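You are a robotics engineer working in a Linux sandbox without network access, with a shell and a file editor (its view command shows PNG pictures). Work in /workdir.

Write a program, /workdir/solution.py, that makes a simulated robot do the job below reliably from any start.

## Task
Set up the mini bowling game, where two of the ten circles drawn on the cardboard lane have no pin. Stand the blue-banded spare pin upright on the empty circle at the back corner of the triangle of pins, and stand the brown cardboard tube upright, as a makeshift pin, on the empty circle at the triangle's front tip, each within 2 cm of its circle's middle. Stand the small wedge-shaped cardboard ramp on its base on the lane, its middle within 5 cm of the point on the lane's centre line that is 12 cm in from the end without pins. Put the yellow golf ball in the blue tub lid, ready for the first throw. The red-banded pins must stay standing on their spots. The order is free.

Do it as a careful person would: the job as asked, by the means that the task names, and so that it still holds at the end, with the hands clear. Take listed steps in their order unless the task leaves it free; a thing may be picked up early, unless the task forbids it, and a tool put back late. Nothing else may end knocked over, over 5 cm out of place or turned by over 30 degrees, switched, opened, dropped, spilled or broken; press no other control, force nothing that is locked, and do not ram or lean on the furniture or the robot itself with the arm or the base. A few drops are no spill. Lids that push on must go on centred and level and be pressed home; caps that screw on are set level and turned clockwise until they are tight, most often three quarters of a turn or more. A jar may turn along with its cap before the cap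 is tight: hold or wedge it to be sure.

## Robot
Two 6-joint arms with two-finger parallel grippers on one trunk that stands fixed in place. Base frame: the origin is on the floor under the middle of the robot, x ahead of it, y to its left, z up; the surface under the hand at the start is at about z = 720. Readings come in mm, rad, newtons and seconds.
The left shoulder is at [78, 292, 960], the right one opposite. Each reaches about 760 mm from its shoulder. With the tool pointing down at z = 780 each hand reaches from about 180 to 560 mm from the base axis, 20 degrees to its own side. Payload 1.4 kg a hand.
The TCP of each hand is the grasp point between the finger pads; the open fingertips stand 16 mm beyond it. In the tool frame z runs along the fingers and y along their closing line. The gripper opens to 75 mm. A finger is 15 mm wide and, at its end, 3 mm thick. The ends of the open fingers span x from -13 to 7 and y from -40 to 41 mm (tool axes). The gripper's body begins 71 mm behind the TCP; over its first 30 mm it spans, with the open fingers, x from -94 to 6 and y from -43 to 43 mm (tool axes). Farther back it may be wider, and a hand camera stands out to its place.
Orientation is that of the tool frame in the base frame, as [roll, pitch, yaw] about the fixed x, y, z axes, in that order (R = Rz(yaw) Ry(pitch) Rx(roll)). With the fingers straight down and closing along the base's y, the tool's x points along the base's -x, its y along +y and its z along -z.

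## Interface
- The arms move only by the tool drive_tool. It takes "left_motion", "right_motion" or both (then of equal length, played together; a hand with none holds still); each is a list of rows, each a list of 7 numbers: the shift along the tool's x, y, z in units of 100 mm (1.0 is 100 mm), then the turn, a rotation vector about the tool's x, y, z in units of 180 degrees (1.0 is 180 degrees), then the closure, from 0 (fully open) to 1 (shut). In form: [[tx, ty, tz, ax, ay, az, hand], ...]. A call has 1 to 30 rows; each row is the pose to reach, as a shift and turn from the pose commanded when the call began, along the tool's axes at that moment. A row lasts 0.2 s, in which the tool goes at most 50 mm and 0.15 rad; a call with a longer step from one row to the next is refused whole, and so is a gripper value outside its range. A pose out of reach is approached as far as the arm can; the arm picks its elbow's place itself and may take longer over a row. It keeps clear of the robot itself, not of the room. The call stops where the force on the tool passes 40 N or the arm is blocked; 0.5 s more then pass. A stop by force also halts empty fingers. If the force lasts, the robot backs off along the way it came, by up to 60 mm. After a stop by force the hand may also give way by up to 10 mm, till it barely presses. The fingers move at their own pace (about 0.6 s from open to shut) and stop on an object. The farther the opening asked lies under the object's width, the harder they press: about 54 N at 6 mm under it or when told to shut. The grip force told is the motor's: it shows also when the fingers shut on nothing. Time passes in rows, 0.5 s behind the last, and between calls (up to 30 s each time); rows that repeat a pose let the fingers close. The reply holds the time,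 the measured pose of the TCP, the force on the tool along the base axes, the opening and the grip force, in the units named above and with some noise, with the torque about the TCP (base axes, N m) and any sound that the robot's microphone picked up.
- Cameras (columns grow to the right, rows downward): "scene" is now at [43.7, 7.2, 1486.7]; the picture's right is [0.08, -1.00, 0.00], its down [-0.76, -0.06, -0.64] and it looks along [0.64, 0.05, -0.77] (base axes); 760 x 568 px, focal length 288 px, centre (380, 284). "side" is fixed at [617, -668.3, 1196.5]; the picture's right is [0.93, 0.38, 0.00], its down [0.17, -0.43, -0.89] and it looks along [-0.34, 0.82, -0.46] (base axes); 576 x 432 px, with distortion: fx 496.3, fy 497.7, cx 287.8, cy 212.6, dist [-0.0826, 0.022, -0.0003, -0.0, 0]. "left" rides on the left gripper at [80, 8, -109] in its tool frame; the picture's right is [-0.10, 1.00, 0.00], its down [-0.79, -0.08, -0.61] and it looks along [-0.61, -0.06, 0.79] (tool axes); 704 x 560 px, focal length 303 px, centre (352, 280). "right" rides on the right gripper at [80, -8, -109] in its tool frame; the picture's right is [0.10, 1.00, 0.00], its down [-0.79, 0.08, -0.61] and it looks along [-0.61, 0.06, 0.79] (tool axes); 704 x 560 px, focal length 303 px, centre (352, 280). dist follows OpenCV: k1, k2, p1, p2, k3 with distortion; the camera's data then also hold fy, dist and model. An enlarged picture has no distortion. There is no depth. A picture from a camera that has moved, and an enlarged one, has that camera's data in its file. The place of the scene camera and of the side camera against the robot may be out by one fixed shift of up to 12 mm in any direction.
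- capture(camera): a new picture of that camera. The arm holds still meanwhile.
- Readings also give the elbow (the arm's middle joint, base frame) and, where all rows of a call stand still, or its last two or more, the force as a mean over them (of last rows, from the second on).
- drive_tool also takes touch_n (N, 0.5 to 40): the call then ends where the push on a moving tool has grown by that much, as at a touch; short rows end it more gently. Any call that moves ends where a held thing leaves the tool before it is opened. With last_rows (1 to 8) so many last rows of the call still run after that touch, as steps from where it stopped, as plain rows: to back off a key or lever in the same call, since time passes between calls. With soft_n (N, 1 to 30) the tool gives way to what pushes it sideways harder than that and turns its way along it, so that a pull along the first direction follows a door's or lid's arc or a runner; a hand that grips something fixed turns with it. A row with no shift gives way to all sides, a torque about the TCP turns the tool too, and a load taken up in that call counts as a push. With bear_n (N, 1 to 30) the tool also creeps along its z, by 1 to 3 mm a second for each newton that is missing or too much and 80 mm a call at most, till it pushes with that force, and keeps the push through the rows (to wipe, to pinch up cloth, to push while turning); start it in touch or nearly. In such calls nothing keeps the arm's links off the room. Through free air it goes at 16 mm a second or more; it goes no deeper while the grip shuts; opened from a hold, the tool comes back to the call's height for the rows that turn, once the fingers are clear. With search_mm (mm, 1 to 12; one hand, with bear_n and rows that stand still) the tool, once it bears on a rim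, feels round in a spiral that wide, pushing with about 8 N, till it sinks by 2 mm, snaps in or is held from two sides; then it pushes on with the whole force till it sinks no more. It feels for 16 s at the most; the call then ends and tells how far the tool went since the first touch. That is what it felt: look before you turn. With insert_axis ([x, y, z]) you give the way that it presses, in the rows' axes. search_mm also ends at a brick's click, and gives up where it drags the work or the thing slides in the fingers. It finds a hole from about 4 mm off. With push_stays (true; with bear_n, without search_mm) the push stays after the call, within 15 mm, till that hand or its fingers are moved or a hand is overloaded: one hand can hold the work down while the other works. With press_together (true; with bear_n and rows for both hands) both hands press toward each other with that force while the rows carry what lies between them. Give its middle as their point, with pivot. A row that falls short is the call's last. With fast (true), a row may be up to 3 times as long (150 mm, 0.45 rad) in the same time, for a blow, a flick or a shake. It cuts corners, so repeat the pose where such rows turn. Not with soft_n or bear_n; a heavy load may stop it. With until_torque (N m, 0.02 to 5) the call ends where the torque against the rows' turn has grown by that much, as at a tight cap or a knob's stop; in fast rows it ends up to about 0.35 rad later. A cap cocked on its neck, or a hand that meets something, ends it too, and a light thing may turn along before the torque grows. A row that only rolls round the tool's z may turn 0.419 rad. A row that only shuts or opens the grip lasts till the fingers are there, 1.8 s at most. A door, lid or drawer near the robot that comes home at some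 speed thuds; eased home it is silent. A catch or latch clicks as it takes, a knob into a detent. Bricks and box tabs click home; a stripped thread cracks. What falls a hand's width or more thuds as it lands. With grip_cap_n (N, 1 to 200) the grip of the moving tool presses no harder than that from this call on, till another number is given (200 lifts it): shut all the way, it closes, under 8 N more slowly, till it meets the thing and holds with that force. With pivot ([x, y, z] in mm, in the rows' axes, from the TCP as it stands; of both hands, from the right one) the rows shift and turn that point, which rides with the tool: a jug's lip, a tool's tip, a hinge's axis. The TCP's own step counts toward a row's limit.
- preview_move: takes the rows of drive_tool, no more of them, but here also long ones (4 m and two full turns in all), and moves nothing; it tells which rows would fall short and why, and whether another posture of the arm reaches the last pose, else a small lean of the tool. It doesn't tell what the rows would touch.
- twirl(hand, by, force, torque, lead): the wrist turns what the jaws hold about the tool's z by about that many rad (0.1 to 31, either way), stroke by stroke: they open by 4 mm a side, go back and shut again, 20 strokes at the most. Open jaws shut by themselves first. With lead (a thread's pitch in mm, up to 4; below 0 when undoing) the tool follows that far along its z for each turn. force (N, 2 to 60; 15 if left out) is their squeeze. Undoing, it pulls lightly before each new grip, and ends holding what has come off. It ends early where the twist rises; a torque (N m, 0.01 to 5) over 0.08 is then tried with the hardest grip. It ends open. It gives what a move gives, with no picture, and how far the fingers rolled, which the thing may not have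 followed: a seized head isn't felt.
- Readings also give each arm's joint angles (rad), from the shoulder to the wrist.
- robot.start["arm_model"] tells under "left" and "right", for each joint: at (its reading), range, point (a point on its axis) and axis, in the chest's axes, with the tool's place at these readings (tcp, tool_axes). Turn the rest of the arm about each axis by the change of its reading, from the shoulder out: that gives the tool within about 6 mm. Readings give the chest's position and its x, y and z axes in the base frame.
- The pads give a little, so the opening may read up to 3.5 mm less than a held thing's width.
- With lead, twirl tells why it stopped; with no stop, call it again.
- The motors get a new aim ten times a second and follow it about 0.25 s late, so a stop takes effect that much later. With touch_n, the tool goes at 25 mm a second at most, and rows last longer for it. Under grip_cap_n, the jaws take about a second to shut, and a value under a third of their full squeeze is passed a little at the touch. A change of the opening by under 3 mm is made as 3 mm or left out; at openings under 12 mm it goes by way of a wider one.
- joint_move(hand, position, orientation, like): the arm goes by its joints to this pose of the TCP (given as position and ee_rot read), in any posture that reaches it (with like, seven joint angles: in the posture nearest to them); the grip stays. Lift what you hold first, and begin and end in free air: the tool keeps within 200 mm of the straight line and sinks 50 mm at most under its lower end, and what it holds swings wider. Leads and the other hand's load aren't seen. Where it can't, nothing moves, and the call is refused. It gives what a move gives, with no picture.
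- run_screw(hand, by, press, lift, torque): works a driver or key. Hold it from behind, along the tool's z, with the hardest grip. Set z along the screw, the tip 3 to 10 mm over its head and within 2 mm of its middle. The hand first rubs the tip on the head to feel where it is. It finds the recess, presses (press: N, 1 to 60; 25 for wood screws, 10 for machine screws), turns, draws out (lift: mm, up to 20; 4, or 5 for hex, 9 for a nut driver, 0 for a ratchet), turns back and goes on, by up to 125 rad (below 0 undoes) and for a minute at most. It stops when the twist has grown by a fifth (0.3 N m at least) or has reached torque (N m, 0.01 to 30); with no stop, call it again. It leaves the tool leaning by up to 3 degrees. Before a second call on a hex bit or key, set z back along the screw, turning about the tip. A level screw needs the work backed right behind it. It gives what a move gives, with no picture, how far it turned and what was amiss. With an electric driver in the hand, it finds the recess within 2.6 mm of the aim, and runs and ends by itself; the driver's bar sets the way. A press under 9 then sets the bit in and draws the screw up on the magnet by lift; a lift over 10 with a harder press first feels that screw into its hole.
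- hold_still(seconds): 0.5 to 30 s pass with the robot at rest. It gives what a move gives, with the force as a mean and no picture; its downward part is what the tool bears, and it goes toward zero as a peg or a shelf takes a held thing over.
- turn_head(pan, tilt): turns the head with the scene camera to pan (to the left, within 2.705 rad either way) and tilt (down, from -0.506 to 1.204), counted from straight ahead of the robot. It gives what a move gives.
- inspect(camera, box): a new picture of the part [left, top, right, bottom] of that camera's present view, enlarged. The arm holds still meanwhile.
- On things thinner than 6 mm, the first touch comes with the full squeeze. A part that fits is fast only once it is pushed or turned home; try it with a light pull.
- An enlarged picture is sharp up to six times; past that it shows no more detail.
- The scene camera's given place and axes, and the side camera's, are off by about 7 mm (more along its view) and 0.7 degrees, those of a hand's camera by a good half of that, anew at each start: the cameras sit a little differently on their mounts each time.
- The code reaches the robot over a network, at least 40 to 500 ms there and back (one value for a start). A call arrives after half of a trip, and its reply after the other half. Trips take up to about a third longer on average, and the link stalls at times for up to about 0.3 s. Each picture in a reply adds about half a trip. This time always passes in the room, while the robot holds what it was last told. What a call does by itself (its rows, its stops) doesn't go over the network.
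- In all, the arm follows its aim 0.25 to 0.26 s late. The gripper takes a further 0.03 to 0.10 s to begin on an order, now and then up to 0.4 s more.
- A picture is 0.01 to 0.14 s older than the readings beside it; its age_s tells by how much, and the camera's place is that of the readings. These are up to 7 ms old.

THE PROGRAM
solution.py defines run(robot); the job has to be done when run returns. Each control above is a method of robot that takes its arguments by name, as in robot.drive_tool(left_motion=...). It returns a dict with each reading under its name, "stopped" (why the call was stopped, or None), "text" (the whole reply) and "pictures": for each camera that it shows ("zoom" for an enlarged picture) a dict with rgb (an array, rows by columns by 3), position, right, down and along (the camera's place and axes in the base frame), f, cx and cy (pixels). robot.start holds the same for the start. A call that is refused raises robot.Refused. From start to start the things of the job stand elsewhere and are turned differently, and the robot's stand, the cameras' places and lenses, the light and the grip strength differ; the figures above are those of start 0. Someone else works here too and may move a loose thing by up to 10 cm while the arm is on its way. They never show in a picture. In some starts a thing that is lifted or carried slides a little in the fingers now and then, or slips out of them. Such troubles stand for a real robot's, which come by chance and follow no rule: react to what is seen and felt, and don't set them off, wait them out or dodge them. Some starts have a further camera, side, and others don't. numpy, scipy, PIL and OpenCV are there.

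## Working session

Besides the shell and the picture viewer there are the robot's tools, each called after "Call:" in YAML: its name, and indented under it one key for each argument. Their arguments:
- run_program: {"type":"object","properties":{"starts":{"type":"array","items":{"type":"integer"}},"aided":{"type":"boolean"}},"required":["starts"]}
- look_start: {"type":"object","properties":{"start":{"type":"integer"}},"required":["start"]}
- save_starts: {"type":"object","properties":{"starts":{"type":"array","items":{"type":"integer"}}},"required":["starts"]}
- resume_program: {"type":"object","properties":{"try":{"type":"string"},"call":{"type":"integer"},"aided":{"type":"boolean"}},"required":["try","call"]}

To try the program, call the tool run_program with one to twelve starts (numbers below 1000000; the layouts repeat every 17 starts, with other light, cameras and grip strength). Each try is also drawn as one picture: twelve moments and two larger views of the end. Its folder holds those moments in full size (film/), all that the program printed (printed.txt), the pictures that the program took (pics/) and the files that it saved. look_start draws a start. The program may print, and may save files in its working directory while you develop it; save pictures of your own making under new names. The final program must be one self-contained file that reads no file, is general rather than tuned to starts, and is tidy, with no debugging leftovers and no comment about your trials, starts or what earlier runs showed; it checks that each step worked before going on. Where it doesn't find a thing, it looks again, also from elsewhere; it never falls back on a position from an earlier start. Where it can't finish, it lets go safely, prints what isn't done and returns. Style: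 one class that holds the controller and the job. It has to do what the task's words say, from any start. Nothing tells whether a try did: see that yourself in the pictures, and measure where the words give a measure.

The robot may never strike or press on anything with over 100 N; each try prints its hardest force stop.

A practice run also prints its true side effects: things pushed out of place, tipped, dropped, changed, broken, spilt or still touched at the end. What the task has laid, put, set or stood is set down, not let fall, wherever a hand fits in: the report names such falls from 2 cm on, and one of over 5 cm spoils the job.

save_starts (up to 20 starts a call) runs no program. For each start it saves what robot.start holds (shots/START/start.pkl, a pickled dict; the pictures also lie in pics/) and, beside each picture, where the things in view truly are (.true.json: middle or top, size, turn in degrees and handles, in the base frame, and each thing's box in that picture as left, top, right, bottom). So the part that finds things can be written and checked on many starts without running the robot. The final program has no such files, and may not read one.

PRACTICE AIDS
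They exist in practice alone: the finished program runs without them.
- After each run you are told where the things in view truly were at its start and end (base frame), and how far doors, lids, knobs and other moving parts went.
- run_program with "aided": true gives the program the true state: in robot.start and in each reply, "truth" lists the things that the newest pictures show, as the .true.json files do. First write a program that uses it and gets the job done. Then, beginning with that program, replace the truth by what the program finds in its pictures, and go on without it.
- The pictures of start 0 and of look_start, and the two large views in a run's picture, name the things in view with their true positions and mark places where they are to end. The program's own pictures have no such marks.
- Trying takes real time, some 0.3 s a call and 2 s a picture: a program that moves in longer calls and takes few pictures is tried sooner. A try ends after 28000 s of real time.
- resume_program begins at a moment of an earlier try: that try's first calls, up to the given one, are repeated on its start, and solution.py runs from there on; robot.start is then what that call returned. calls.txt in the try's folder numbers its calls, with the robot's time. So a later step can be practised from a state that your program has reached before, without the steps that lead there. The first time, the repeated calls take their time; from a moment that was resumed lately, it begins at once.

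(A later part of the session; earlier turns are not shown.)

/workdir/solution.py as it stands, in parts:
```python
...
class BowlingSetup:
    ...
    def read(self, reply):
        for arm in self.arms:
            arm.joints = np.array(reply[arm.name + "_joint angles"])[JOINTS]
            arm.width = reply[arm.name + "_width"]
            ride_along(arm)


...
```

```bash
cd /workdir && python - <<'E'
import ast,re,collections
src=open('solution.py').read(); t=ast.parse(src)
names=collections.Counter(re.findall(r'[A-Za-z_]\w*',src))
defs=[n.name for n in ast.walk(t) if isinstance(n,(ast.FunctionDef,ast.ClassDef))]
defs+=[x.id for n in t.body if isinstance(n,ast.Assign) for tg in n.targets for x in ast.walk(tg) if isinstance(x,ast.Name)]
defs+=[a.asname or a.name for n in t.body if isinstance(n,(ast.Import,ast.ImportFrom)) for a in n.names]
print('used once:',[d for d in defs if names[d]<2])
# unused locals / args, undefined names
import builtins
glob=set(defs)|set(dir(builtins))
for f in ast.walk(t):
    if isinstance(f,ast.FunctionDef):
        st={x.id for x in ast.walk(f) if isinstance(x,ast.Name) and isinstance(x.ctx,ast.Store)}|{a.arg for g in ast.walk(f) if isinstance(g,ast.arguments) for a in g.args+g.kwonlyargs+([g.kwarg] if g.kwarg else [])}
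        ld={x.id for x in ast.walk(f) if isinstance(x,ast.Name) and isinstance(x.ctx,ast.Load)}
        u=st-ld-{'_','self'}
        if u: print(f.name,'unused',u)
for f in t.body:
    if isinstance(f,(ast.FunctionDef,ast.ClassDef)):
        st={x.id for x in ast.walk(f) if isinstance(x,ast.Name) and isinstance(x.ctx,ast.Store)}|{a.arg for g in ast.walk(f) if isinstance(g,ast.arguments) for a in g.args+g.kwonlyargs+([g.kwarg] if g.kwarg else [])}|{h.name for h in ast.walk(f) if isinstance(h,ast.ExceptHandler)}
        ld={x.id for x in ast.walk(f) if isinstance(x,ast.Name) and isinstance(x.ctx,ast.Load)}
        if ld-st-glob: print(f.name,'undefined',ld-st-glob)
E
```

```text
used once: ['__init__']
ramp_shape undefined {'corners'}
```

Call:
run_program:
  starts: [1032,1033,1034,1035,1036,1037,1038,1039,1040,1041,1042,1043]

```text
start 1032: the program ran to its end; ended at 443 s after 200 calls; force stops 0; side effects: none; picture: runs/017_start1032/film.png
truly, at the start (base frame, mm): blue-banded spare pin middle [327.0, 322.0, 762.0], turned 169.0 degrees; left corner spot top [496.0, 347.0, 723.0], turned 90.0 degrees; cardboard tube middle [311.0, 218.0, 770.0], turned 58.0 degrees; front pin spot top [563.0, 230.0, 723.0], turned 90.0 degrees; small trial ramp middle [380.0, -30.0, 770.0], turned 90.0 degrees; head of the lane top [563.0, 37.0, 723.0], turned 90.0 degrees; golf ball middle [356.0, 143.0, 741.0], turned 54.0 degrees; blue tub lid top [257.0, -64.0, 724.0], turned 65.0 degrees; tub lid middle [257.0, -64.0, 729.0], turned 65.0 degrees; bowling pin middle [518.0, 308.0, 766.0], turned -70.0 degrees; golf ball middle [270.0, -200.0, 741.0], turned 90.0 degrees; bowling pin middle [541.0, 347.0, 766.0], turned 50.0 degrees;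 bowling pin middle [540.0, 269.0, 766.0], turned 170.0 degrees; bowling pin middle [563.0, 308.0, 766.0], turned -110.0 degrees; bowling pin middle [586.0, 347.0, 766.0], turned 10.0 degrees; bowling pin middle [586.0, 269.0, 766.0], turned 130.0 degrees
truly, at the end (base frame, mm): blue-banded spare pin middle [495.0, 352.0, 766.0], turned 179.0 degrees; left corner spot top [495.0, 347.0, 723.0], turned 90.0 degrees; cardboard tube middle [564.0, 222.0, 773.0], turned 28.0 degrees; front pin spot top [563.0, 230.0, 723.0], turned 90.0 degrees; small trial ramp middle [566.0, 46.0, 774.0], turned 80.0 degrees; head of the lane top [563.0, 37.0, 723.0], turned 90.0 degrees; golf ball middle [257.0, -66.0, 745.0], turned 24.0 degrees; blue tub lid top [257.0, -64.0, 724.0], turned 65.0 degrees; golf ball middle [270.0, -200.0, 741.0], turned 90.0 degrees; tub lid middle [257.0, -64.0, 729.0], turned 65.0 degrees; bowling pin middle [518.0, 308.0, 766.0], turned -70.0 degrees; bowling pin middle [540.0, 347.0, 766.0], turned 50.0 degrees; bowling pin middle [540.0, 269.0, 766.0], turned 170.0 degrees; bowling pin middle [563.0, 308.0, 766.0], turned -110.0 degrees
While standing the ramp on the head of the lane: the ramp is no longer where it was
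The bowling game is set up.

start 1033: the program ran to its end; ended at 380 s after 191 calls; force stops 0; side effects: none; picture: runs/017_start1033/film.png
truly, at the start (base frame, mm): blue-banded spare pin middle [429.0, 324.0, 762.0], turned 146.0 degrees; left corner spot top [596.0, 347.0, 723.0], turned 90.0 degrees; cardboard tube middle [448.0, 246.0, 770.0], turned 48.0 degrees; front pin spot top [663.0, 230.0, 723.0], turned 90.0 degrees; small trial ramp middle [506.0, -103.0, 770.0], turned -94.0 degrees; head of the lane top [663.0, 37.0, 723.0], turned 90.0 degrees; golf ball middle [316.0, 192.0, 741.0], turned 87.0 degrees; blue tub lid top [344.0, -26.0, 724.0], turned 103.0 degrees; tub lid middle [344.0, -26.0, 729.0], turned 103.0 degrees; golf ball middle [370.0, -200.0, 741.0], turned 90.0 degrees; bowling pin middle [618.0, 308.0, 766.0], turned -70.0 degrees; bowling pin middle [640.0, 269.0, 766.0], turned 170.0 degrees; bowling pin middle [641.0, 347.0, 766.0], turned 50.0 degrees; bowling pin middle [663.0, 308.0, 766.0], turned -110.0 degrees; bowling pin middle [686.0, 269.0, 766.0], turned 130.0 degrees; bowling lane middle [663.0, 170.0, 772.0], turned 90.0 degrees
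truly, at the end (base frame, mm): blue-banded spare pin middle [598.0, 350.0, 766.0], turned 146.0 degrees; cardboard tube middle [663.0, 221.0, 773.0], turned 39.0 degrees; front pin spot top [663.0, 230.0, 723.0], turned 90.0 degrees; small trial ramp middle [664.0, 49.0, 774.0], turned -69.0 degrees; head of the lane top [663.0, 37.0, 723.0], turned 90.0 degrees; golf ball middle [343.0, -26.0, 745.0], turned 87.0 degrees; blue tub lid top [344.0, -26.0, 724.0], turned 103.0 degrees; golf ball middle [370.0, -200.0, 741.0], turned 90.0 degrees; tub lid middle [344.0, -26.0, 729.0], turned 103.0 degrees
The bowling game is set up.

start 1034: the program ran to its end; ended at 457 s after 190 calls; force stops 0; side effects: none; picture: runs/017_start1034/film.png
truly, at the start (base frame, mm): blue-banded spare pin middle [385.0, 273.0, 762.0], turned 165.0 degrees; cardboard tube middle [392.0, 185.0, 770.0], turned 15.0 degrees; front pin spot top [613.0, 180.0, 723.0], turned 90.0 degrees; small trial ramp middle [430.0, -80.0, 770.0], turned 90.0 degrees; head of the lane top [613.0, -13.0, 723.0], turned 90.0 degrees; golf ball middle [314.0, 148.0, 741.0], turned 32.0 degrees; blue tub lid top [319.0, -10.0, 724.0], turned 75.0 degrees; bowling pin middle [568.0, 258.0, 766.0], turned -70.0 degrees; bowling pin middle [591.0, 297.0, 766.0], turned 50.0 degrees; bowling pin middle [590.0, 219.0, 766.0], turned 170.0 degrees; bowling pin middle [613.0, 258.0, 766.0], turned -110.0 degrees; bowling pin middle [636.0, 297.0, 766.0], turned 10.0 degrees; bowling pin middle [636.0, 219.0, 766.0], turned 130.0 degrees; bowling pin middle [658.0, 258.0, 766.0], turned -150.0 degrees; bowling lane middle [613.0, 120.0, 772.0], turned 90.0 degrees; tub lid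 middle [319.0, -10.0, 729.0], turned 75.0 degrees
truly, at the end (base frame, mm): blue-banded spare pin middle [546.0, 302.0, 766.0], turned 155.0 degrees; cardboard tube middle [613.0, 173.0, 773.0], turned 15.0 degrees; front pin spot top [613.0, 180.0, 723.0], turned 90.0 degrees; small trial ramp middle [614.0, -6.0, 774.0], turned 69.0 degrees; head of the lane top [613.0, -13.0, 723.0], turned 90.0 degrees; golf ball middle [318.0, -11.0, 745.0], turned 32.0 degrees; blue tub lid top [319.0, -10.0, 724.0], turned 75.0 degrees; golf ball middle [320.0, -250.0, 741.0], turned 90.0 degrees
The bowling game is set up.

start 1035: the program ran to its end; ended at 389 s after 186 calls; force stops 0; side effects: none; picture: runs/017_start1035/film.png
truly, at the start (base frame, mm): blue-banded spare pin middle [335.0, 274.0, 762.0], turned 107.0 degrees; left corner spot top [495.0, 297.0, 723.0], turned 90.0 degrees; cardboard tube middle [316.0, 151.0, 770.0], turned 134.0 degrees; front pin spot top [563.0, 180.0, 723.0], turned 90.0 degrees; small trial ramp middle [404.0, -173.0, 770.0], turned 91.0 degrees; head of the lane top [563.0, -13.0, 723.0], turned 90.0 degrees; golf ball middle [231.0, 134.0, 741.0], turned 167.0 degrees; blue tub lid top [247.0, -132.0, 724.0], turned -114.0 degrees; tub lid middle [247.0, -132.0, 729.0], turned -114.0 degrees; bowling pin middle [518.0, 258.0, 766.0], turned -70.0 degrees; bowling pin middle [540.0, 219.0, 766.0], turned 170.0 degrees; bowling pin middle [540.0, 297.0, 766.0], turned 50.0 degrees; bowling pin middle [563.0, 258.0, 766.0], turned -110.0 degrees; golf ball middle [270.0, -250.0, 741.0], turned 90.0 degrees; bowling pin middle [585.0, 219.0, 766.0], turned 130.0 degrees; bowling lane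 middle [563.0, 120.0, 772.0], turned 90.0 degrees
truly, at the end (base frame, mm): blue-banded spare pin middle [496.0, 302.0, 766.0], turned 108.0 degrees; left corner spot top [495.0, 297.0, 723.0], turned 90.0 degrees; cardboard tube middle [561.0, 172.0, 773.0], turned 103.0 degrees; front pin spot top [563.0, 180.0, 723.0], turned 90.0 degrees; small trial ramp middle [563.0, -4.0, 774.0], turned 90.0 degrees; head of the lane top [563.0, -13.0, 723.0], turned 90.0 degrees; golf ball middle [247.0, -134.0, 745.0], turned -123.0 degrees; blue tub lid top [247.0, -132.0, 724.0], turned -114.0 degrees; golf ball middle [270.0, -250.0, 741.0], turned 90.0 degrees; tub lid middle [247.0, -132.0, 729.0], turned -114.0 degrees; bowling pin middle [518.0, 258.0, 766.0], turned -70.0 degrees; bowling pin middle [540.0, 297.0, 766.0], turned 50.0 degrees; bowling pin middle [540.0, 219.0, 766.0], turned 170.0 degrees
The bowling game is set up.

start 1036: the program ran to its end; ended at 447 s after 172 calls; force stops 0; side effects: none; picture: runs/017_start1036/film.png
truly, at the start (base frame, mm): blue-banded spare pin middle [410.0, 306.0, 762.0], turned -41.0 degrees; left corner spot top [596.0, 347.0, 723.0], turned 90.0 degrees; cardboard tube middle [398.0, 200.0, 770.0], turned -80.0 degrees; front pin spot top [663.0, 230.0, 723.0], turned 90.0 degrees; small trial ramp middle [496.0, 53.0, 770.0], turned 82.0 degrees; head of the lane top [663.0, 37.0, 723.0], turned 90.0 degrees; golf ball middle [409.0, 60.0, 741.0], turned -79.0 degrees; blue tub lid top [341.0, -100.0, 724.0], turned 178.0 degrees; tub lid middle [341.0, -100.0, 729.0], turned 178.0 degrees; golf ball middle [370.0, -200.0, 741.0], turned 90.0 degrees; bowling pin middle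 [618.0, 308.0, 766.0], turned -70.0 degrees; bowling pin middle [640.0, 269.0, 766.0], turned 170.0 degrees; bowling pin middle [641.0, 347.0, 766.0], turned 50.0 degrees; bowling pin middle [663.0, 308.0, 766.0], turned -110.0 degrees; tapered cardboard offcut middle [641.0, -115.0, 722.0], turned 170.0 degrees
truly, at the end (base frame, mm): blue-banded spare pin middle [599.0, 351.0, 766.0], turned -41.0 degrees; left corner spot top [596.0, 347.0, 723.0], turned 90.0 degrees; cardboard tube middle [665.0, 221.0, 773.0], turned -80.0 degrees; front pin spot top [663.0, 230.0, 723.0], turned 90.0 degrees; small trial ramp middle [447.0, -11.0, 770.0], turned 81.0 degrees; head of the lane top [663.0, 37.0, 723.0], turned 90.0 degrees; golf ball middle [408.0, 60.0, 741.0], turned -79.0 degrees; blue tub lid top [341.0, -100.0, 724.0], turned 178.0 degrees; golf ball middle [370.0, -200.0, 741.0], turned 90.0 degrees; tub lid middle [341.0, -100.0, 729.0], turned 178.0 degrees
While standing the ramp on the head of the lane: the ramp is no longer where it was
While standing the ramp on the head of the lane: no clear way to carry it is found
While setting it aside: no clear way to carry it is found
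No clear way is found for standing the ramp on the head of the lane.
No clear way is found for putting the yellow ball in the lid.
No clear way is found for standing the ramp on the head of the lane.
No clear way is found for putting the yellow ball in the lid.
Not done: standing the ramp on the head of the lane.
Not done: putting the yellow ball in the lid.

start 1037: the program ran to its end; ended at 378 s after 183 calls; force stops 0; side effects: none; picture: runs/017_start1037/film.png
truly, at the start (base frame, mm): blue-banded spare pin middle [392.0, 268.0, 762.0], turned 108.0 degrees; cardboard tube middle [400.0, 176.0, 770.0], turned 13.0 degrees; front pin spot top [613.0, 180.0, 723.0], turned 90.0 degrees; small trial ramp middle [430.0, -80.0, 770.0], turned 90.0 degrees; head of the lane top [613.0, -13.0, 723.0], turned 90.0 degrees; golf ball middle [293.0, 181.0, 741.0], turned 108.0 degrees; blue tub lid top [325.0, -93.0, 724.0], turned 1.0 degrees; tub lid middle [325.0, -93.0, 729.0], turned 1.0 degrees; golf ball middle [320.0, -250.0, 741.0], turned 90.0 degrees; bowling pin middle [568.0, 258.0, 766.0], turned -70.0 degrees; bowling pin middle [590.0, 219.0, 766.0], turned 170.0 degrees; bowling pin middle [590.0, 297.0, 766.0], turned 50.0 degrees; bowling pin middle [613.0, 258.0, 766.0], turned -110.0 degrees; bowling pin middle [635.0, 219.0, 766.0], turned 130.0 degrees; bowling lane middle [613.0, 120.0, 772.0], turned 90.0 degrees; bowling pin middle [635.0, 297.0, 766.0], turned 10.0 degrees
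truly, at the end (base frame, mm): blue-banded spare pin middle [548.0, 299.0, 766.0], turned 86.0 degrees; cardboard tube middle [614.0, 171.0, 773.0], turned 13.0 degrees; front pin spot top [613.0, 180.0, 723.0], turned 90.0 degrees; small trial ramp middle [615.0, -4.0, 774.0], turned 70.0 degrees; head of the lane top [613.0, -13.0, 723.0], turned 90.0 degrees; golf ball middle [325.0, -90.0, 745.0], turned 78.0 degrees; blue tub lid top [325.0, -93.0, 724.0], turned 1.0 degrees; golf ball middle [320.0, -250.0, 741.0], turned 90.0 degrees; tub lid middle [325.0, -93.0, 729.0], turned 1.0 degrees; bowling pin middle [568.0, 258.0, 766.0], turned -70.0 degrees
The bowling game is set up.

start 1038: the program ran to its end; ended at 375 s after 184 calls; force stops 0; side effects: none; picture: runs/017_start1038/film.png
truly, at the start (base frame, mm): blue-banded spare pin middle [367.0, 243.0, 762.0], turned 81.0 degrees; cardboard tube middle [364.0, 159.0, 770.0], turned 15.0 degrees; front pin spot top [613.0, 180.0, 723.0], turned 90.0 degrees; small trial ramp middle [447.0, -70.0, 770.0], turned -86.0 degrees; head of the lane top [613.0, -13.0, 723.0], turned 90.0 degrees; golf ball middle [355.0, 42.0, 741.0], turned 90.0 degrees; blue tub lid top [338.0, -148.0, 724.0], turned -4.0 degrees; bowling pin middle [568.0, 258.0, 766.0], turned -70.0 degrees; bowling pin middle [590.0, 219.0, 766.0], turned 170.0 degrees; bowling pin middle [590.0, 297.0, 766.0], turned 50.0 degrees; tub lid middle [338.0, -148.0, 729.0], turned -4.0 degrees; bowling pin middle [613.0, 258.0, 766.0], turned -110.0 degrees; bowling pin middle [635.0, 219.0, 766.0], turned 130.0 degrees; golf ball middle [320.0, -250.0, 741.0], turned 90.0 degrees; bowling lane middle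 [613.0, 120.0, 772.0], turned 90.0 degrees; bowling pin middle [635.0, 297.0, 766.0], turned 10.0 degrees
truly, at the end (base frame, mm): blue-banded spare pin middle [546.0, 302.0, 766.0], turned 82.0 degrees; cardboard tube middle [616.0, 171.0, 773.0], turned 24.0 degrees; front pin spot top [613.0, 180.0, 723.0], turned 90.0 degrees; small trial ramp middle [615.0, -4.0, 774.0], turned -70.0 degrees; head of the lane top [613.0, -13.0, 723.0], turned 90.0 degrees; golf ball middle [336.0, -150.0, 745.0], turned 90.0 degrees; blue tub lid top [338.0, -148.0, 724.0], turned -4.0 degrees; golf ball middle [320.0, -250.0, 741.0], turned 90.0 degrees; tub lid middle [338.0, -148.0, 729.0], turned -4.0 degrees
The bowling game is set up.

start 1039: the program ran to its end; ended at 457 s after 202 calls; force stops 0; side effects: none; picture: runs/017_start1039/film.png
truly, at the start (base frame, mm): blue-banded spare pin middle [345.0, 248.0, 762.0], turned -106.0 degrees; cardboard tube middle [354.0, 154.0, 770.0], turned 109.0 degrees; front pin spot top [563.0, 180.0, 723.0], turned 90.0 degrees; small trial ramp middle [395.0, -109.0, 770.0], turned -98.0 degrees; head of the lane top [563.0, -13.0, 723.0], turned 90.0 degrees; golf ball middle [377.0, 67.0, 741.0], turned 140.0 degrees; blue tub lid top [225.0, -84.0, 724.0], turned 88.0 degrees; tub lid middle [225.0, -84.0, 729.0], turned 88.0 degrees; golf ball middle [270.0, -250.0, 741.0], turned 90.0 degrees; bowling pin middle [518.0, 258.0, 766.0], turned -70.0 degrees; bowling pin middle [540.0, 219.0, 766.0], turned 170.0 degrees; tapered cardboard offcut middle [541.0, -164.0, 722.0], turned 170.0 degrees; bowling pin middle [540.0, 297.0, 766.0], turned 50.0 degrees; bowling pin middle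 [563.0, 258.0, 766.0], turned -110.0 degrees; bowling lane middle [563.0, 120.0, 772.0], turned 90.0 degrees; bowling pin middle [585.0, 219.0, 766.0], turned 130.0 degrees
truly, at the end (base frame, mm): blue-banded spare pin middle [498.0, 300.0, 766.0], turned -115.0 degrees; cardboard tube middle [564.0, 172.0, 773.0], turned 60.0 degrees; front pin spot top [563.0, 180.0, 723.0], turned 90.0 degrees; small trial ramp middle [565.0, -3.0, 774.0], turned -70.0 degrees; head of the lane top [563.0, -13.0, 723.0], turned 90.0 degrees; golf ball middle [224.0, -83.0, 745.0], turned 50.0 degrees; blue tub lid top [225.0, -84.0, 724.0], turned 88.0 degrees; golf ball middle [270.0, -250.0, 741.0], turned 90.0 degrees; tub lid middle [225.0, -84.0, 729.0], turned 88.0 degrees; bowling pin middle [518.0, 258.0, 766.0], turned -70.0 degrees; bowling pin middle [540.0, 297.0, 766.0], turned 50.0 degrees; bowling pin middle [540.0, 219.0, 766.0], turned 170.0 degrees; bowling pin middle [563.0, 258.0, 766.0], turned -110.0 degrees
While standing the ramp on the head of the lane: the hand camera's picture does not match the map
The bowling game is set up.

start 1040: the program ran to its end; ended at 372 s after 186 calls; force stops 0; side effects: none; picture: runs/017_start1040/film.png
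truly, at the start (base frame, mm): blue-banded spare pin middle [345.0, 272.0, 762.0], turned 33.0 degrees; cardboard tube middle [341.0, 196.0, 770.0], turned 73.0 degrees; front pin spot top [563.0, 180.0, 723.0], turned 90.0 degrees; small trial ramp middle [392.0, -46.0, 770.0], turned 104.0 degrees; head of the lane top [563.0, -13.0, 723.0], turned 90.0 degrees; golf ball middle [224.0, 127.0, 741.0], turned 65.0 degrees; blue tub lid top [246.0, -90.0, 724.0], turned 125.0 degrees; tub lid middle [246.0, -90.0, 729.0], turned 125.0 degrees; golf ball middle [270.0, -250.0, 741.0], turned 90.0 degrees; bowling pin middle [518.0, 258.0, 766.0], turned -70.0 degrees; bowling pin middle [540.0, 219.0, 766.0], turned 170.0 degrees; bowling pin middle [541.0, 297.0, 766.0], turned 50.0 degrees; bowling pin middle [563.0, 258.0, 766.0], turned -110.0 degrees; bowling pin middle [586.0, 219.0, 766.0], turned 130.0 degrees; bowling lane middle [563.0, 120.0, 772.0], turned 90.0 degrees; bowling pin middle [586.0, 297.0, 766.0], turned 10.0 degrees
truly, at the end (base frame, mm): blue-banded spare pin middle [495.0, 301.0, 766.0], turned 18.0 degrees; cardboard tube middle [564.0, 171.0, 773.0], turned 29.0 degrees; front pin spot top [563.0, 180.0, 723.0], turned 90.0 degrees; small trial ramp middle [564.0, -3.0, 774.0], turned 79.0 degrees; head of the lane top [563.0, -13.0, 723.0], turned 90.0 degrees; golf ball middle [248.0, -93.0, 745.0], turned 115.0 degrees; blue tub lid top [246.0, -90.0, 724.0], turned 125.0 degrees; golf ball middle [270.0, -250.0, 741.0], turned 90.0 degrees; tub lid middle [246.0, -90.0, 729.0], turned 125.0 degrees; bowling pin middle [518.0, 258.0, 766.0], turned -70.0 degrees; bowling pin middle [541.0, 297.0, 766.0], turned 50.0 degrees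; bowling pin middle [541.0, 219.0, 766.0], turned 170.0 degrees
The bowling game is set up.

start 1041: the program ran to its end; ended at 373 s after 184 calls; force stops 0; side effects: none; picture: runs/017_start1041/film.png
truly, at the start (base frame, mm): blue-banded spare pin middle [378.0, 255.0, 762.0], turned 88.0 degrees; cardboard tube middle [387.0, 194.0, 770.0], turned -65.0 degrees; front pin spot top [613.0, 180.0, 723.0], turned 90.0 degrees; small trial ramp middle [439.0, -52.0, 770.0], turned 81.0 degrees; head of the lane top [613.0, -13.0, 723.0], turned 90.0 degrees; golf ball middle [311.0, 115.0, 741.0], turned 69.0 degrees; blue tub lid top [283.0, -112.0, 724.0], turned -94.0 degrees; tub lid middle [283.0, -112.0, 729.0], turned -94.0 degrees; golf ball middle [320.0, -250.0, 741.0], turned 90.0 degrees; tapered cardboard offcut middle [591.0, -165.0, 722.0], turned 170.0 degrees; bowling pin middle [568.0, 258.0, 766.0], turned -70.0 degrees; bowling pin middle [591.0, 297.0, 766.0], turned 50.0 degrees; bowling pin middle [590.0, 219.0, 766.0], turned 170.0 degrees; bowling lane middle [613.0, 120.0, 772.0], turned 90.0 degrees; bowling pin middle [613.0, 258.0, 766.0], turned -110.0 degrees; bowling pin middle [636.0, 297.0, 766.0], turned 10.0 degrees
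truly, at the end (base frame, mm): blue-banded spare pin middle [546.0, 299.0, 766.0], turned 78.0 degrees; cardboard tube middle [613.0, 172.0, 773.0], turned -35.0 degrees; front pin spot top [613.0, 180.0, 723.0], turned 90.0 degrees; small trial ramp middle [617.0, -6.0, 774.0], turned 70.0 degrees; head of the lane top [613.0, -13.0, 723.0], turned 90.0 degrees; golf ball middle [282.0, -115.0, 745.0], turned 38.0 degrees; blue tub lid top [283.0, -112.0, 724.0], turned -94.0 degrees; golf ball middle [320.0, -250.0, 741.0], turned 90.0 degrees; tub lid middle [283.0, -112.0, 729.0], turned -94.0 degrees
The bowling game is set up.

start 1042: the program ran to its end; ended at 467 s after 216 calls; force stops 0; side effects: none; picture: runs/017_start1042/film.png
truly, at the start (base frame, mm): blue-banded spare pin middle [361.0, 267.0, 762.0], turned 65.0 degrees; left corner spot top [495.0, 297.0, 723.0], turned 90.0 degrees; cardboard tube middle [343.0, 185.0, 770.0], turned -25.0 degrees; front pin spot top [563.0, 180.0, 723.0], turned 90.0 degrees; small trial ramp middle [399.0, 15.0, 770.0], turned 82.0 degrees; head of the lane top [563.0, -13.0, 723.0], turned 90.0 degrees; golf ball middle [213.0, 89.0, 741.0], turned -173.0 degrees; blue tub lid top [243.0, -144.0, 724.0], turned -87.0 degrees; bowling pin middle [518.0, 258.0, 766.0], turned -70.0 degrees; bowling pin middle [540.0, 297.0, 766.0], turned 50.0 degrees; bowling pin middle [540.0, 219.0, 766.0], turned 170.0 degrees; tub lid middle [243.0, -144.0, 729.0], turned -87.0 degrees; bowling pin middle [563.0, 258.0, 766.0], turned -110.0 degrees; bowling pin middle [585.0, 297.0, 766.0], turned 10.0 degrees; bowling pin middle [585.0, 219.0, 766.0], turned 130.0 degrees; bowling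 lane middle [563.0, 120.0, 772.0], turned 90.0 degrees
truly, at the end (base frame, mm): blue-banded spare pin middle [496.0, 300.0, 766.0], turned 54.0 degrees; left corner spot top [495.0, 297.0, 723.0], turned 90.0 degrees; cardboard tube middle [563.0, 173.0, 773.0], turned -56.0 degrees; front pin spot top [563.0, 180.0, 723.0], turned 90.0 degrees; small trial ramp middle [566.0, -5.0, 774.0], turned 80.0 degrees; head of the lane top [563.0, -13.0, 723.0], turned 90.0 degrees; golf ball middle [226.0, -146.0, 745.0], turned -166.0 degrees; blue tub lid top [242.0, -141.0, 724.0], turned -86.0 degrees; golf ball middle [270.0, -250.0, 741.0], turned 90.0 degrees; tub lid middle [242.0, -141.0, 729.0], turned -86.0 degrees; bowling pin middle [518.0, 258.0, 766.0], turned -70.0 degrees; bowling pin middle [540.0, 297.0, 766.0], turned 50.0 degrees; bowling pin middle [540.0, 219.0, 766.0], turned 170.0 degrees; bowling pin middle [563.0, 258.0, 766.0], turned -110.0 degrees
The bowling game is set up.

start 1043: the program ran to its end; ended at 393 s after 184 calls; force stops 0; side effects: none; picture: runs/017_start1043/film.png
truly, at the start (base frame, mm): blue-banded spare pin middle [368.0, 258.0, 762.0], turned 167.0 degrees; cardboard tube middle [372.0, 168.0, 770.0], turned -66.0 degrees; front pin spot top [613.0, 180.0, 723.0], turned 90.0 degrees; small trial ramp middle [430.0, -80.0, 770.0], turned 90.0 degrees; head of the lane top [613.0, -13.0, 723.0], turned 90.0 degrees; golf ball middle [393.0, 83.0, 741.0], turned 73.0 degrees; blue tub lid top [303.0, -79.0, 724.0], turned 17.0 degrees; tub lid middle [303.0, -79.0, 729.0], turned 17.0 degrees; golf ball middle [320.0, -250.0, 741.0], turned 90.0 degrees; bowling pin middle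 [568.0, 258.0, 766.0], turned -70.0 degrees; bowling pin middle [590.0, 219.0, 766.0], turned 170.0 degrees; bowling pin middle [590.0, 297.0, 766.0], turned 50.0 degrees; bowling pin middle [613.0, 258.0, 766.0], turned -110.0 degrees; bowling pin middle [635.0, 219.0, 766.0], turned 130.0 degrees; bowling lane middle [613.0, 120.0, 772.0], turned 90.0 degrees; bowling pin middle [635.0, 297.0, 766.0], turned 10.0 degrees
truly, at the end (base frame, mm): blue-banded spare pin middle [549.0, 301.0, 766.0], turned 163.0 degrees; cardboard tube middle [616.0, 169.0, 773.0], turned -66.0 degrees; front pin spot top [613.0, 180.0, 723.0], turned 90.0 degrees; small trial ramp middle [616.0, 0.0, 774.0], turned 79.0 degrees; head of the lane top [613.0, -13.0, 723.0], turned 90.0 degrees; golf ball middle [303.0, -80.0, 745.0], turned 73.0 degrees; blue tub lid top [303.0, -79.0, 724.0], turned 17.0 degrees; golf ball middle [320.0, -250.0, 741.0], turned 90.0 degrees; tub lid middle [303.0, -79.0, 729.0], turned 17.0 degrees
The bowling game is set up.
```

View /workdir/runs/017_start1036/film.png

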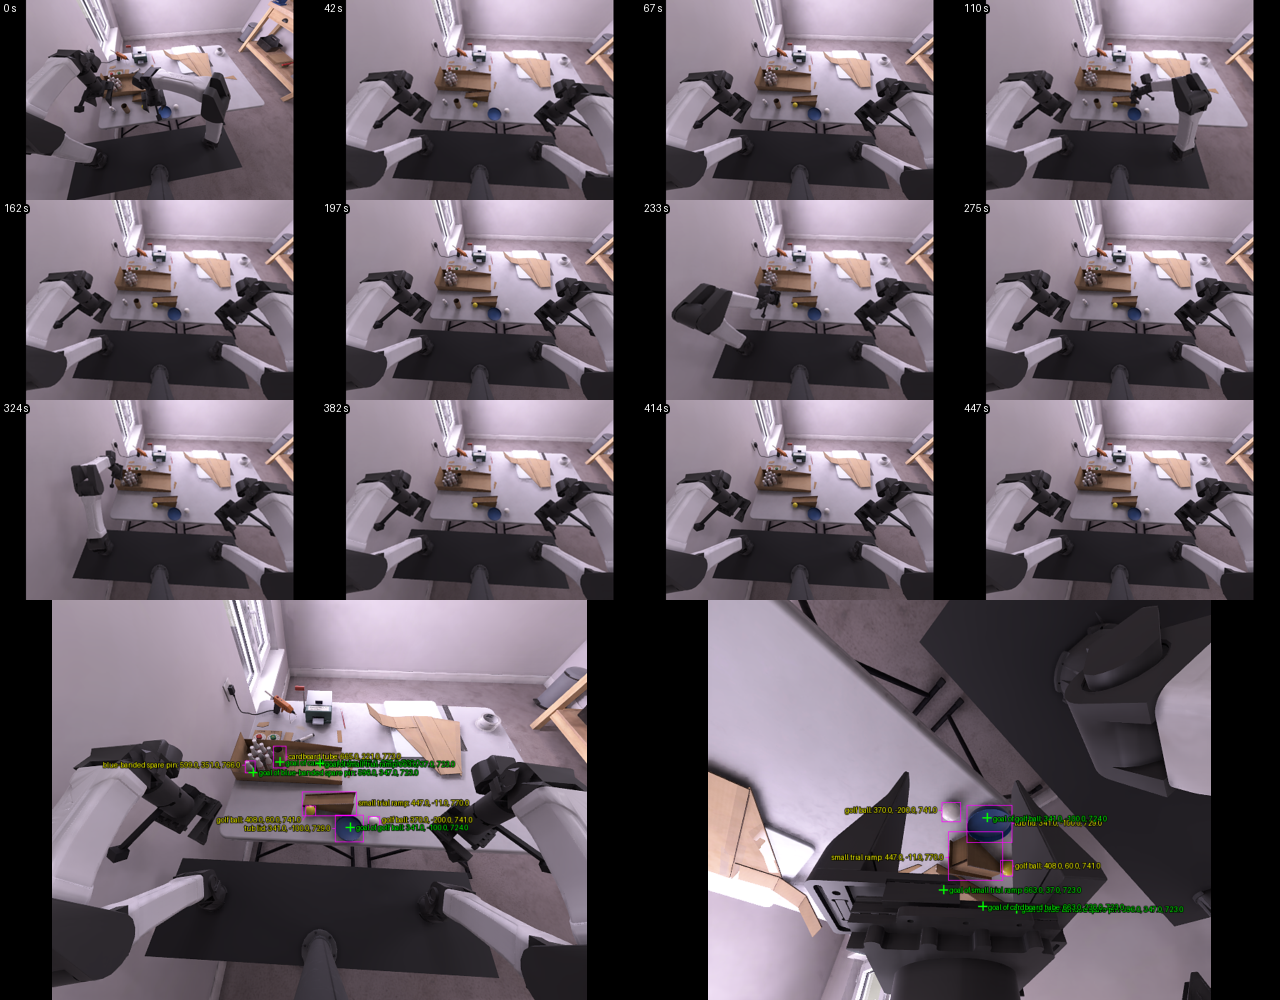

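```bash
cd /workdir; ls runs/017_start1036 runs/017_start1036/pics | tr '\n' ' ' | cut -c1-2500; echo; head -70 runs/017_start1036/calls.txt | cut -c1-150
```

```text
runs/017_start1036: calls.txt film film.png pics printed.txt solution.py  runs/017_start1036/pics: 000_left.json 000_left.png 000_right.json 000_right.png 000_scene.json 000_scene.png 000_side.json 000_side.png 005_scene.json 005_scene.png 006_zoom.json 006_zoom.png 007_zoom.json 007_zoom.png 008_zoom.json 008_zoom.png 009_zoom.json 009_zoom.png 010_zoom.json 010_zoom.png 011_zoom.json 011_zoom.png 015_right.json 015_right.png 019_right.json 019_right.png 023_scene.json 023_scene.png 024_zoom.json 024_zoom.png 025_zoom.json 025_zoom.png 026_zoom.json 026_zoom.png 027_zoom.json 027_zoom.png 028_zoom.json 028_zoom.png 029_zoom.json 029_zoom.png 035_right.json 035_right.png 037_right.json 037_right.png 040_right.json 040_right.png 042_right.json 042_right.png 046_right.json 046_right.png 055_scene.json 055_scene.png 056_zoom.json 056_zoom.png 057_zoom.json 057_zoom.png 058_zoom.json 058_zoom.png 059_zoom.json 059_zoom.png 060_zoom.json 060_zoom.png 061_zoom.json 061_zoom.png 064_scene.json 064_scene.png 065_zoom.json 065_zoom.png 066_zoom.json 066_zoom.png 067_zoom.json 067_zoom.png 068_zoom.json 068_zoom.png 069_zoom.json 069_zoom.png 070_zoom.json 070_zoom.png 074_left.json 074_left.png 077_left.json 077_left.png 081_left.json 081_left.png 083_left.json 083_left.png 085_left.json 085_left.png 089_left.json 089_left.png 092_left.json 092_left.png 094_left.json 094_left.png 095_left.json 095_left.png 098_left.json 098_left.png 100_left.json 100_left.png 102_left.json 102_left.png 104_left.json 104_left.png 106_left.json 106_left.png 114_scene.json 114_scene.png 115_zoom.json 115_zoom.png 116_zoom.json 116_zoom.png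 117_zoom.json 117_zoom.png 118_zoom.json 118_zoom.png 119_zoom.json 119_zoom.png 120_zoom.json 120_zoom.png 125_left.json 125_left.png 127_left.json 127_left.png 129_left.json 129_left.png 131_left.json 131_left.png 134_left.json 134_left.png 138_left.json 138_left.png 140_left.json 140_left.png 141_left.json 141_left.png 143_left.json 143_left.png 146_left.json 146_left.png 148_left.json 148_left.png 151_left.json 151_left.png 153_left.json 153_left.png 155_left.json 155_left.png 162_scene.json 162_scene.png 163_zoom.json 163_zoom.png 164_zoom.json 164_zoom.png 165_zoom.json 165_zoom.png 166_zoom.json 166_zoom.png 167_zoom.json 167_zoom.png 168_zoom.json 168_zoom.png 171_scene.json 171_scene.png 172_zoom.json 172_zoom.png 173_zoom.json 173_zoom.png 174_zoom.json 174_zoom.png 175_zoom.json 175_zoom.png 176_zoom.json 176_zoom.png 177_zoom.json 177_zo

1 3.5 s drive_tool
2 9.9 s drive_tool
3 11.1 s turn_head
4 11.2 s capture
5 11.4 s inspect
6 11.6 s inspect
7 11.7 s inspect
8 11.8 s inspect
9 12.0 s inspect
10 12.1 s inspect
11 42.2 s preview_move
12 46.0 s drive_tool
13 46.1 s capture
14 49.1 s drive_tool
15 52.9 s drive_tool
16 53.0 s capture
17 65.5 s drive_tool
18 66.6 s turn_head
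19 66.7 s capture
20 67.0 s inspect
21 67.1 s inspect
22 67.2 s inspect
23 67.4 s inspect
24 67.5 s inspect
25 67.6 s inspect
26 97.8 s preview_move
27 99.0 s drive_tool
28 103.0 s drive_tool
29 103.0 s capture
30 106.2 s drive_tool
31 106.3 s capture
32 109.6 s drive_tool
33 109.7 s capture
34 113.1 s drive_tool
35 113.2 s capture
36 120.7 s drive_tool
37 122.1 s drive_tool
38 122.1 s capture
39 153.9 s drive_tool
40 155.3 s drive_tool
41 158.0 s drive_tool
42 162.0 s drive_tool
43 163.3 s drive_tool
44 164.4 s turn_head
45 164.5 s capture
46 164.7 s inspect
47 164.8 s inspect
48 165.0 s inspect
49 165.1 s inspect
50 165.3 s inspect
51 165.4 s inspect
52 196.5 s turn_head
53 196.6 s capture
54 196.8 s inspect
55 197.0 s inspect
56 197.1 s inspect
57 197.2 s inspect
58 197.4 s inspect
59 197.5 s inspect
60 205.6 s preview_move
61 209.4 s drive_tool
62 209.5 s capture
63 214.0 s drive_tool
64 219.2 s drive_tool
65 219.3 s capture
66 221.4 s drive_tool
67 222.4 s drive_tool
68 222.5 s capture
69 225.0 s drive_tool
70 225.1 s capture
```

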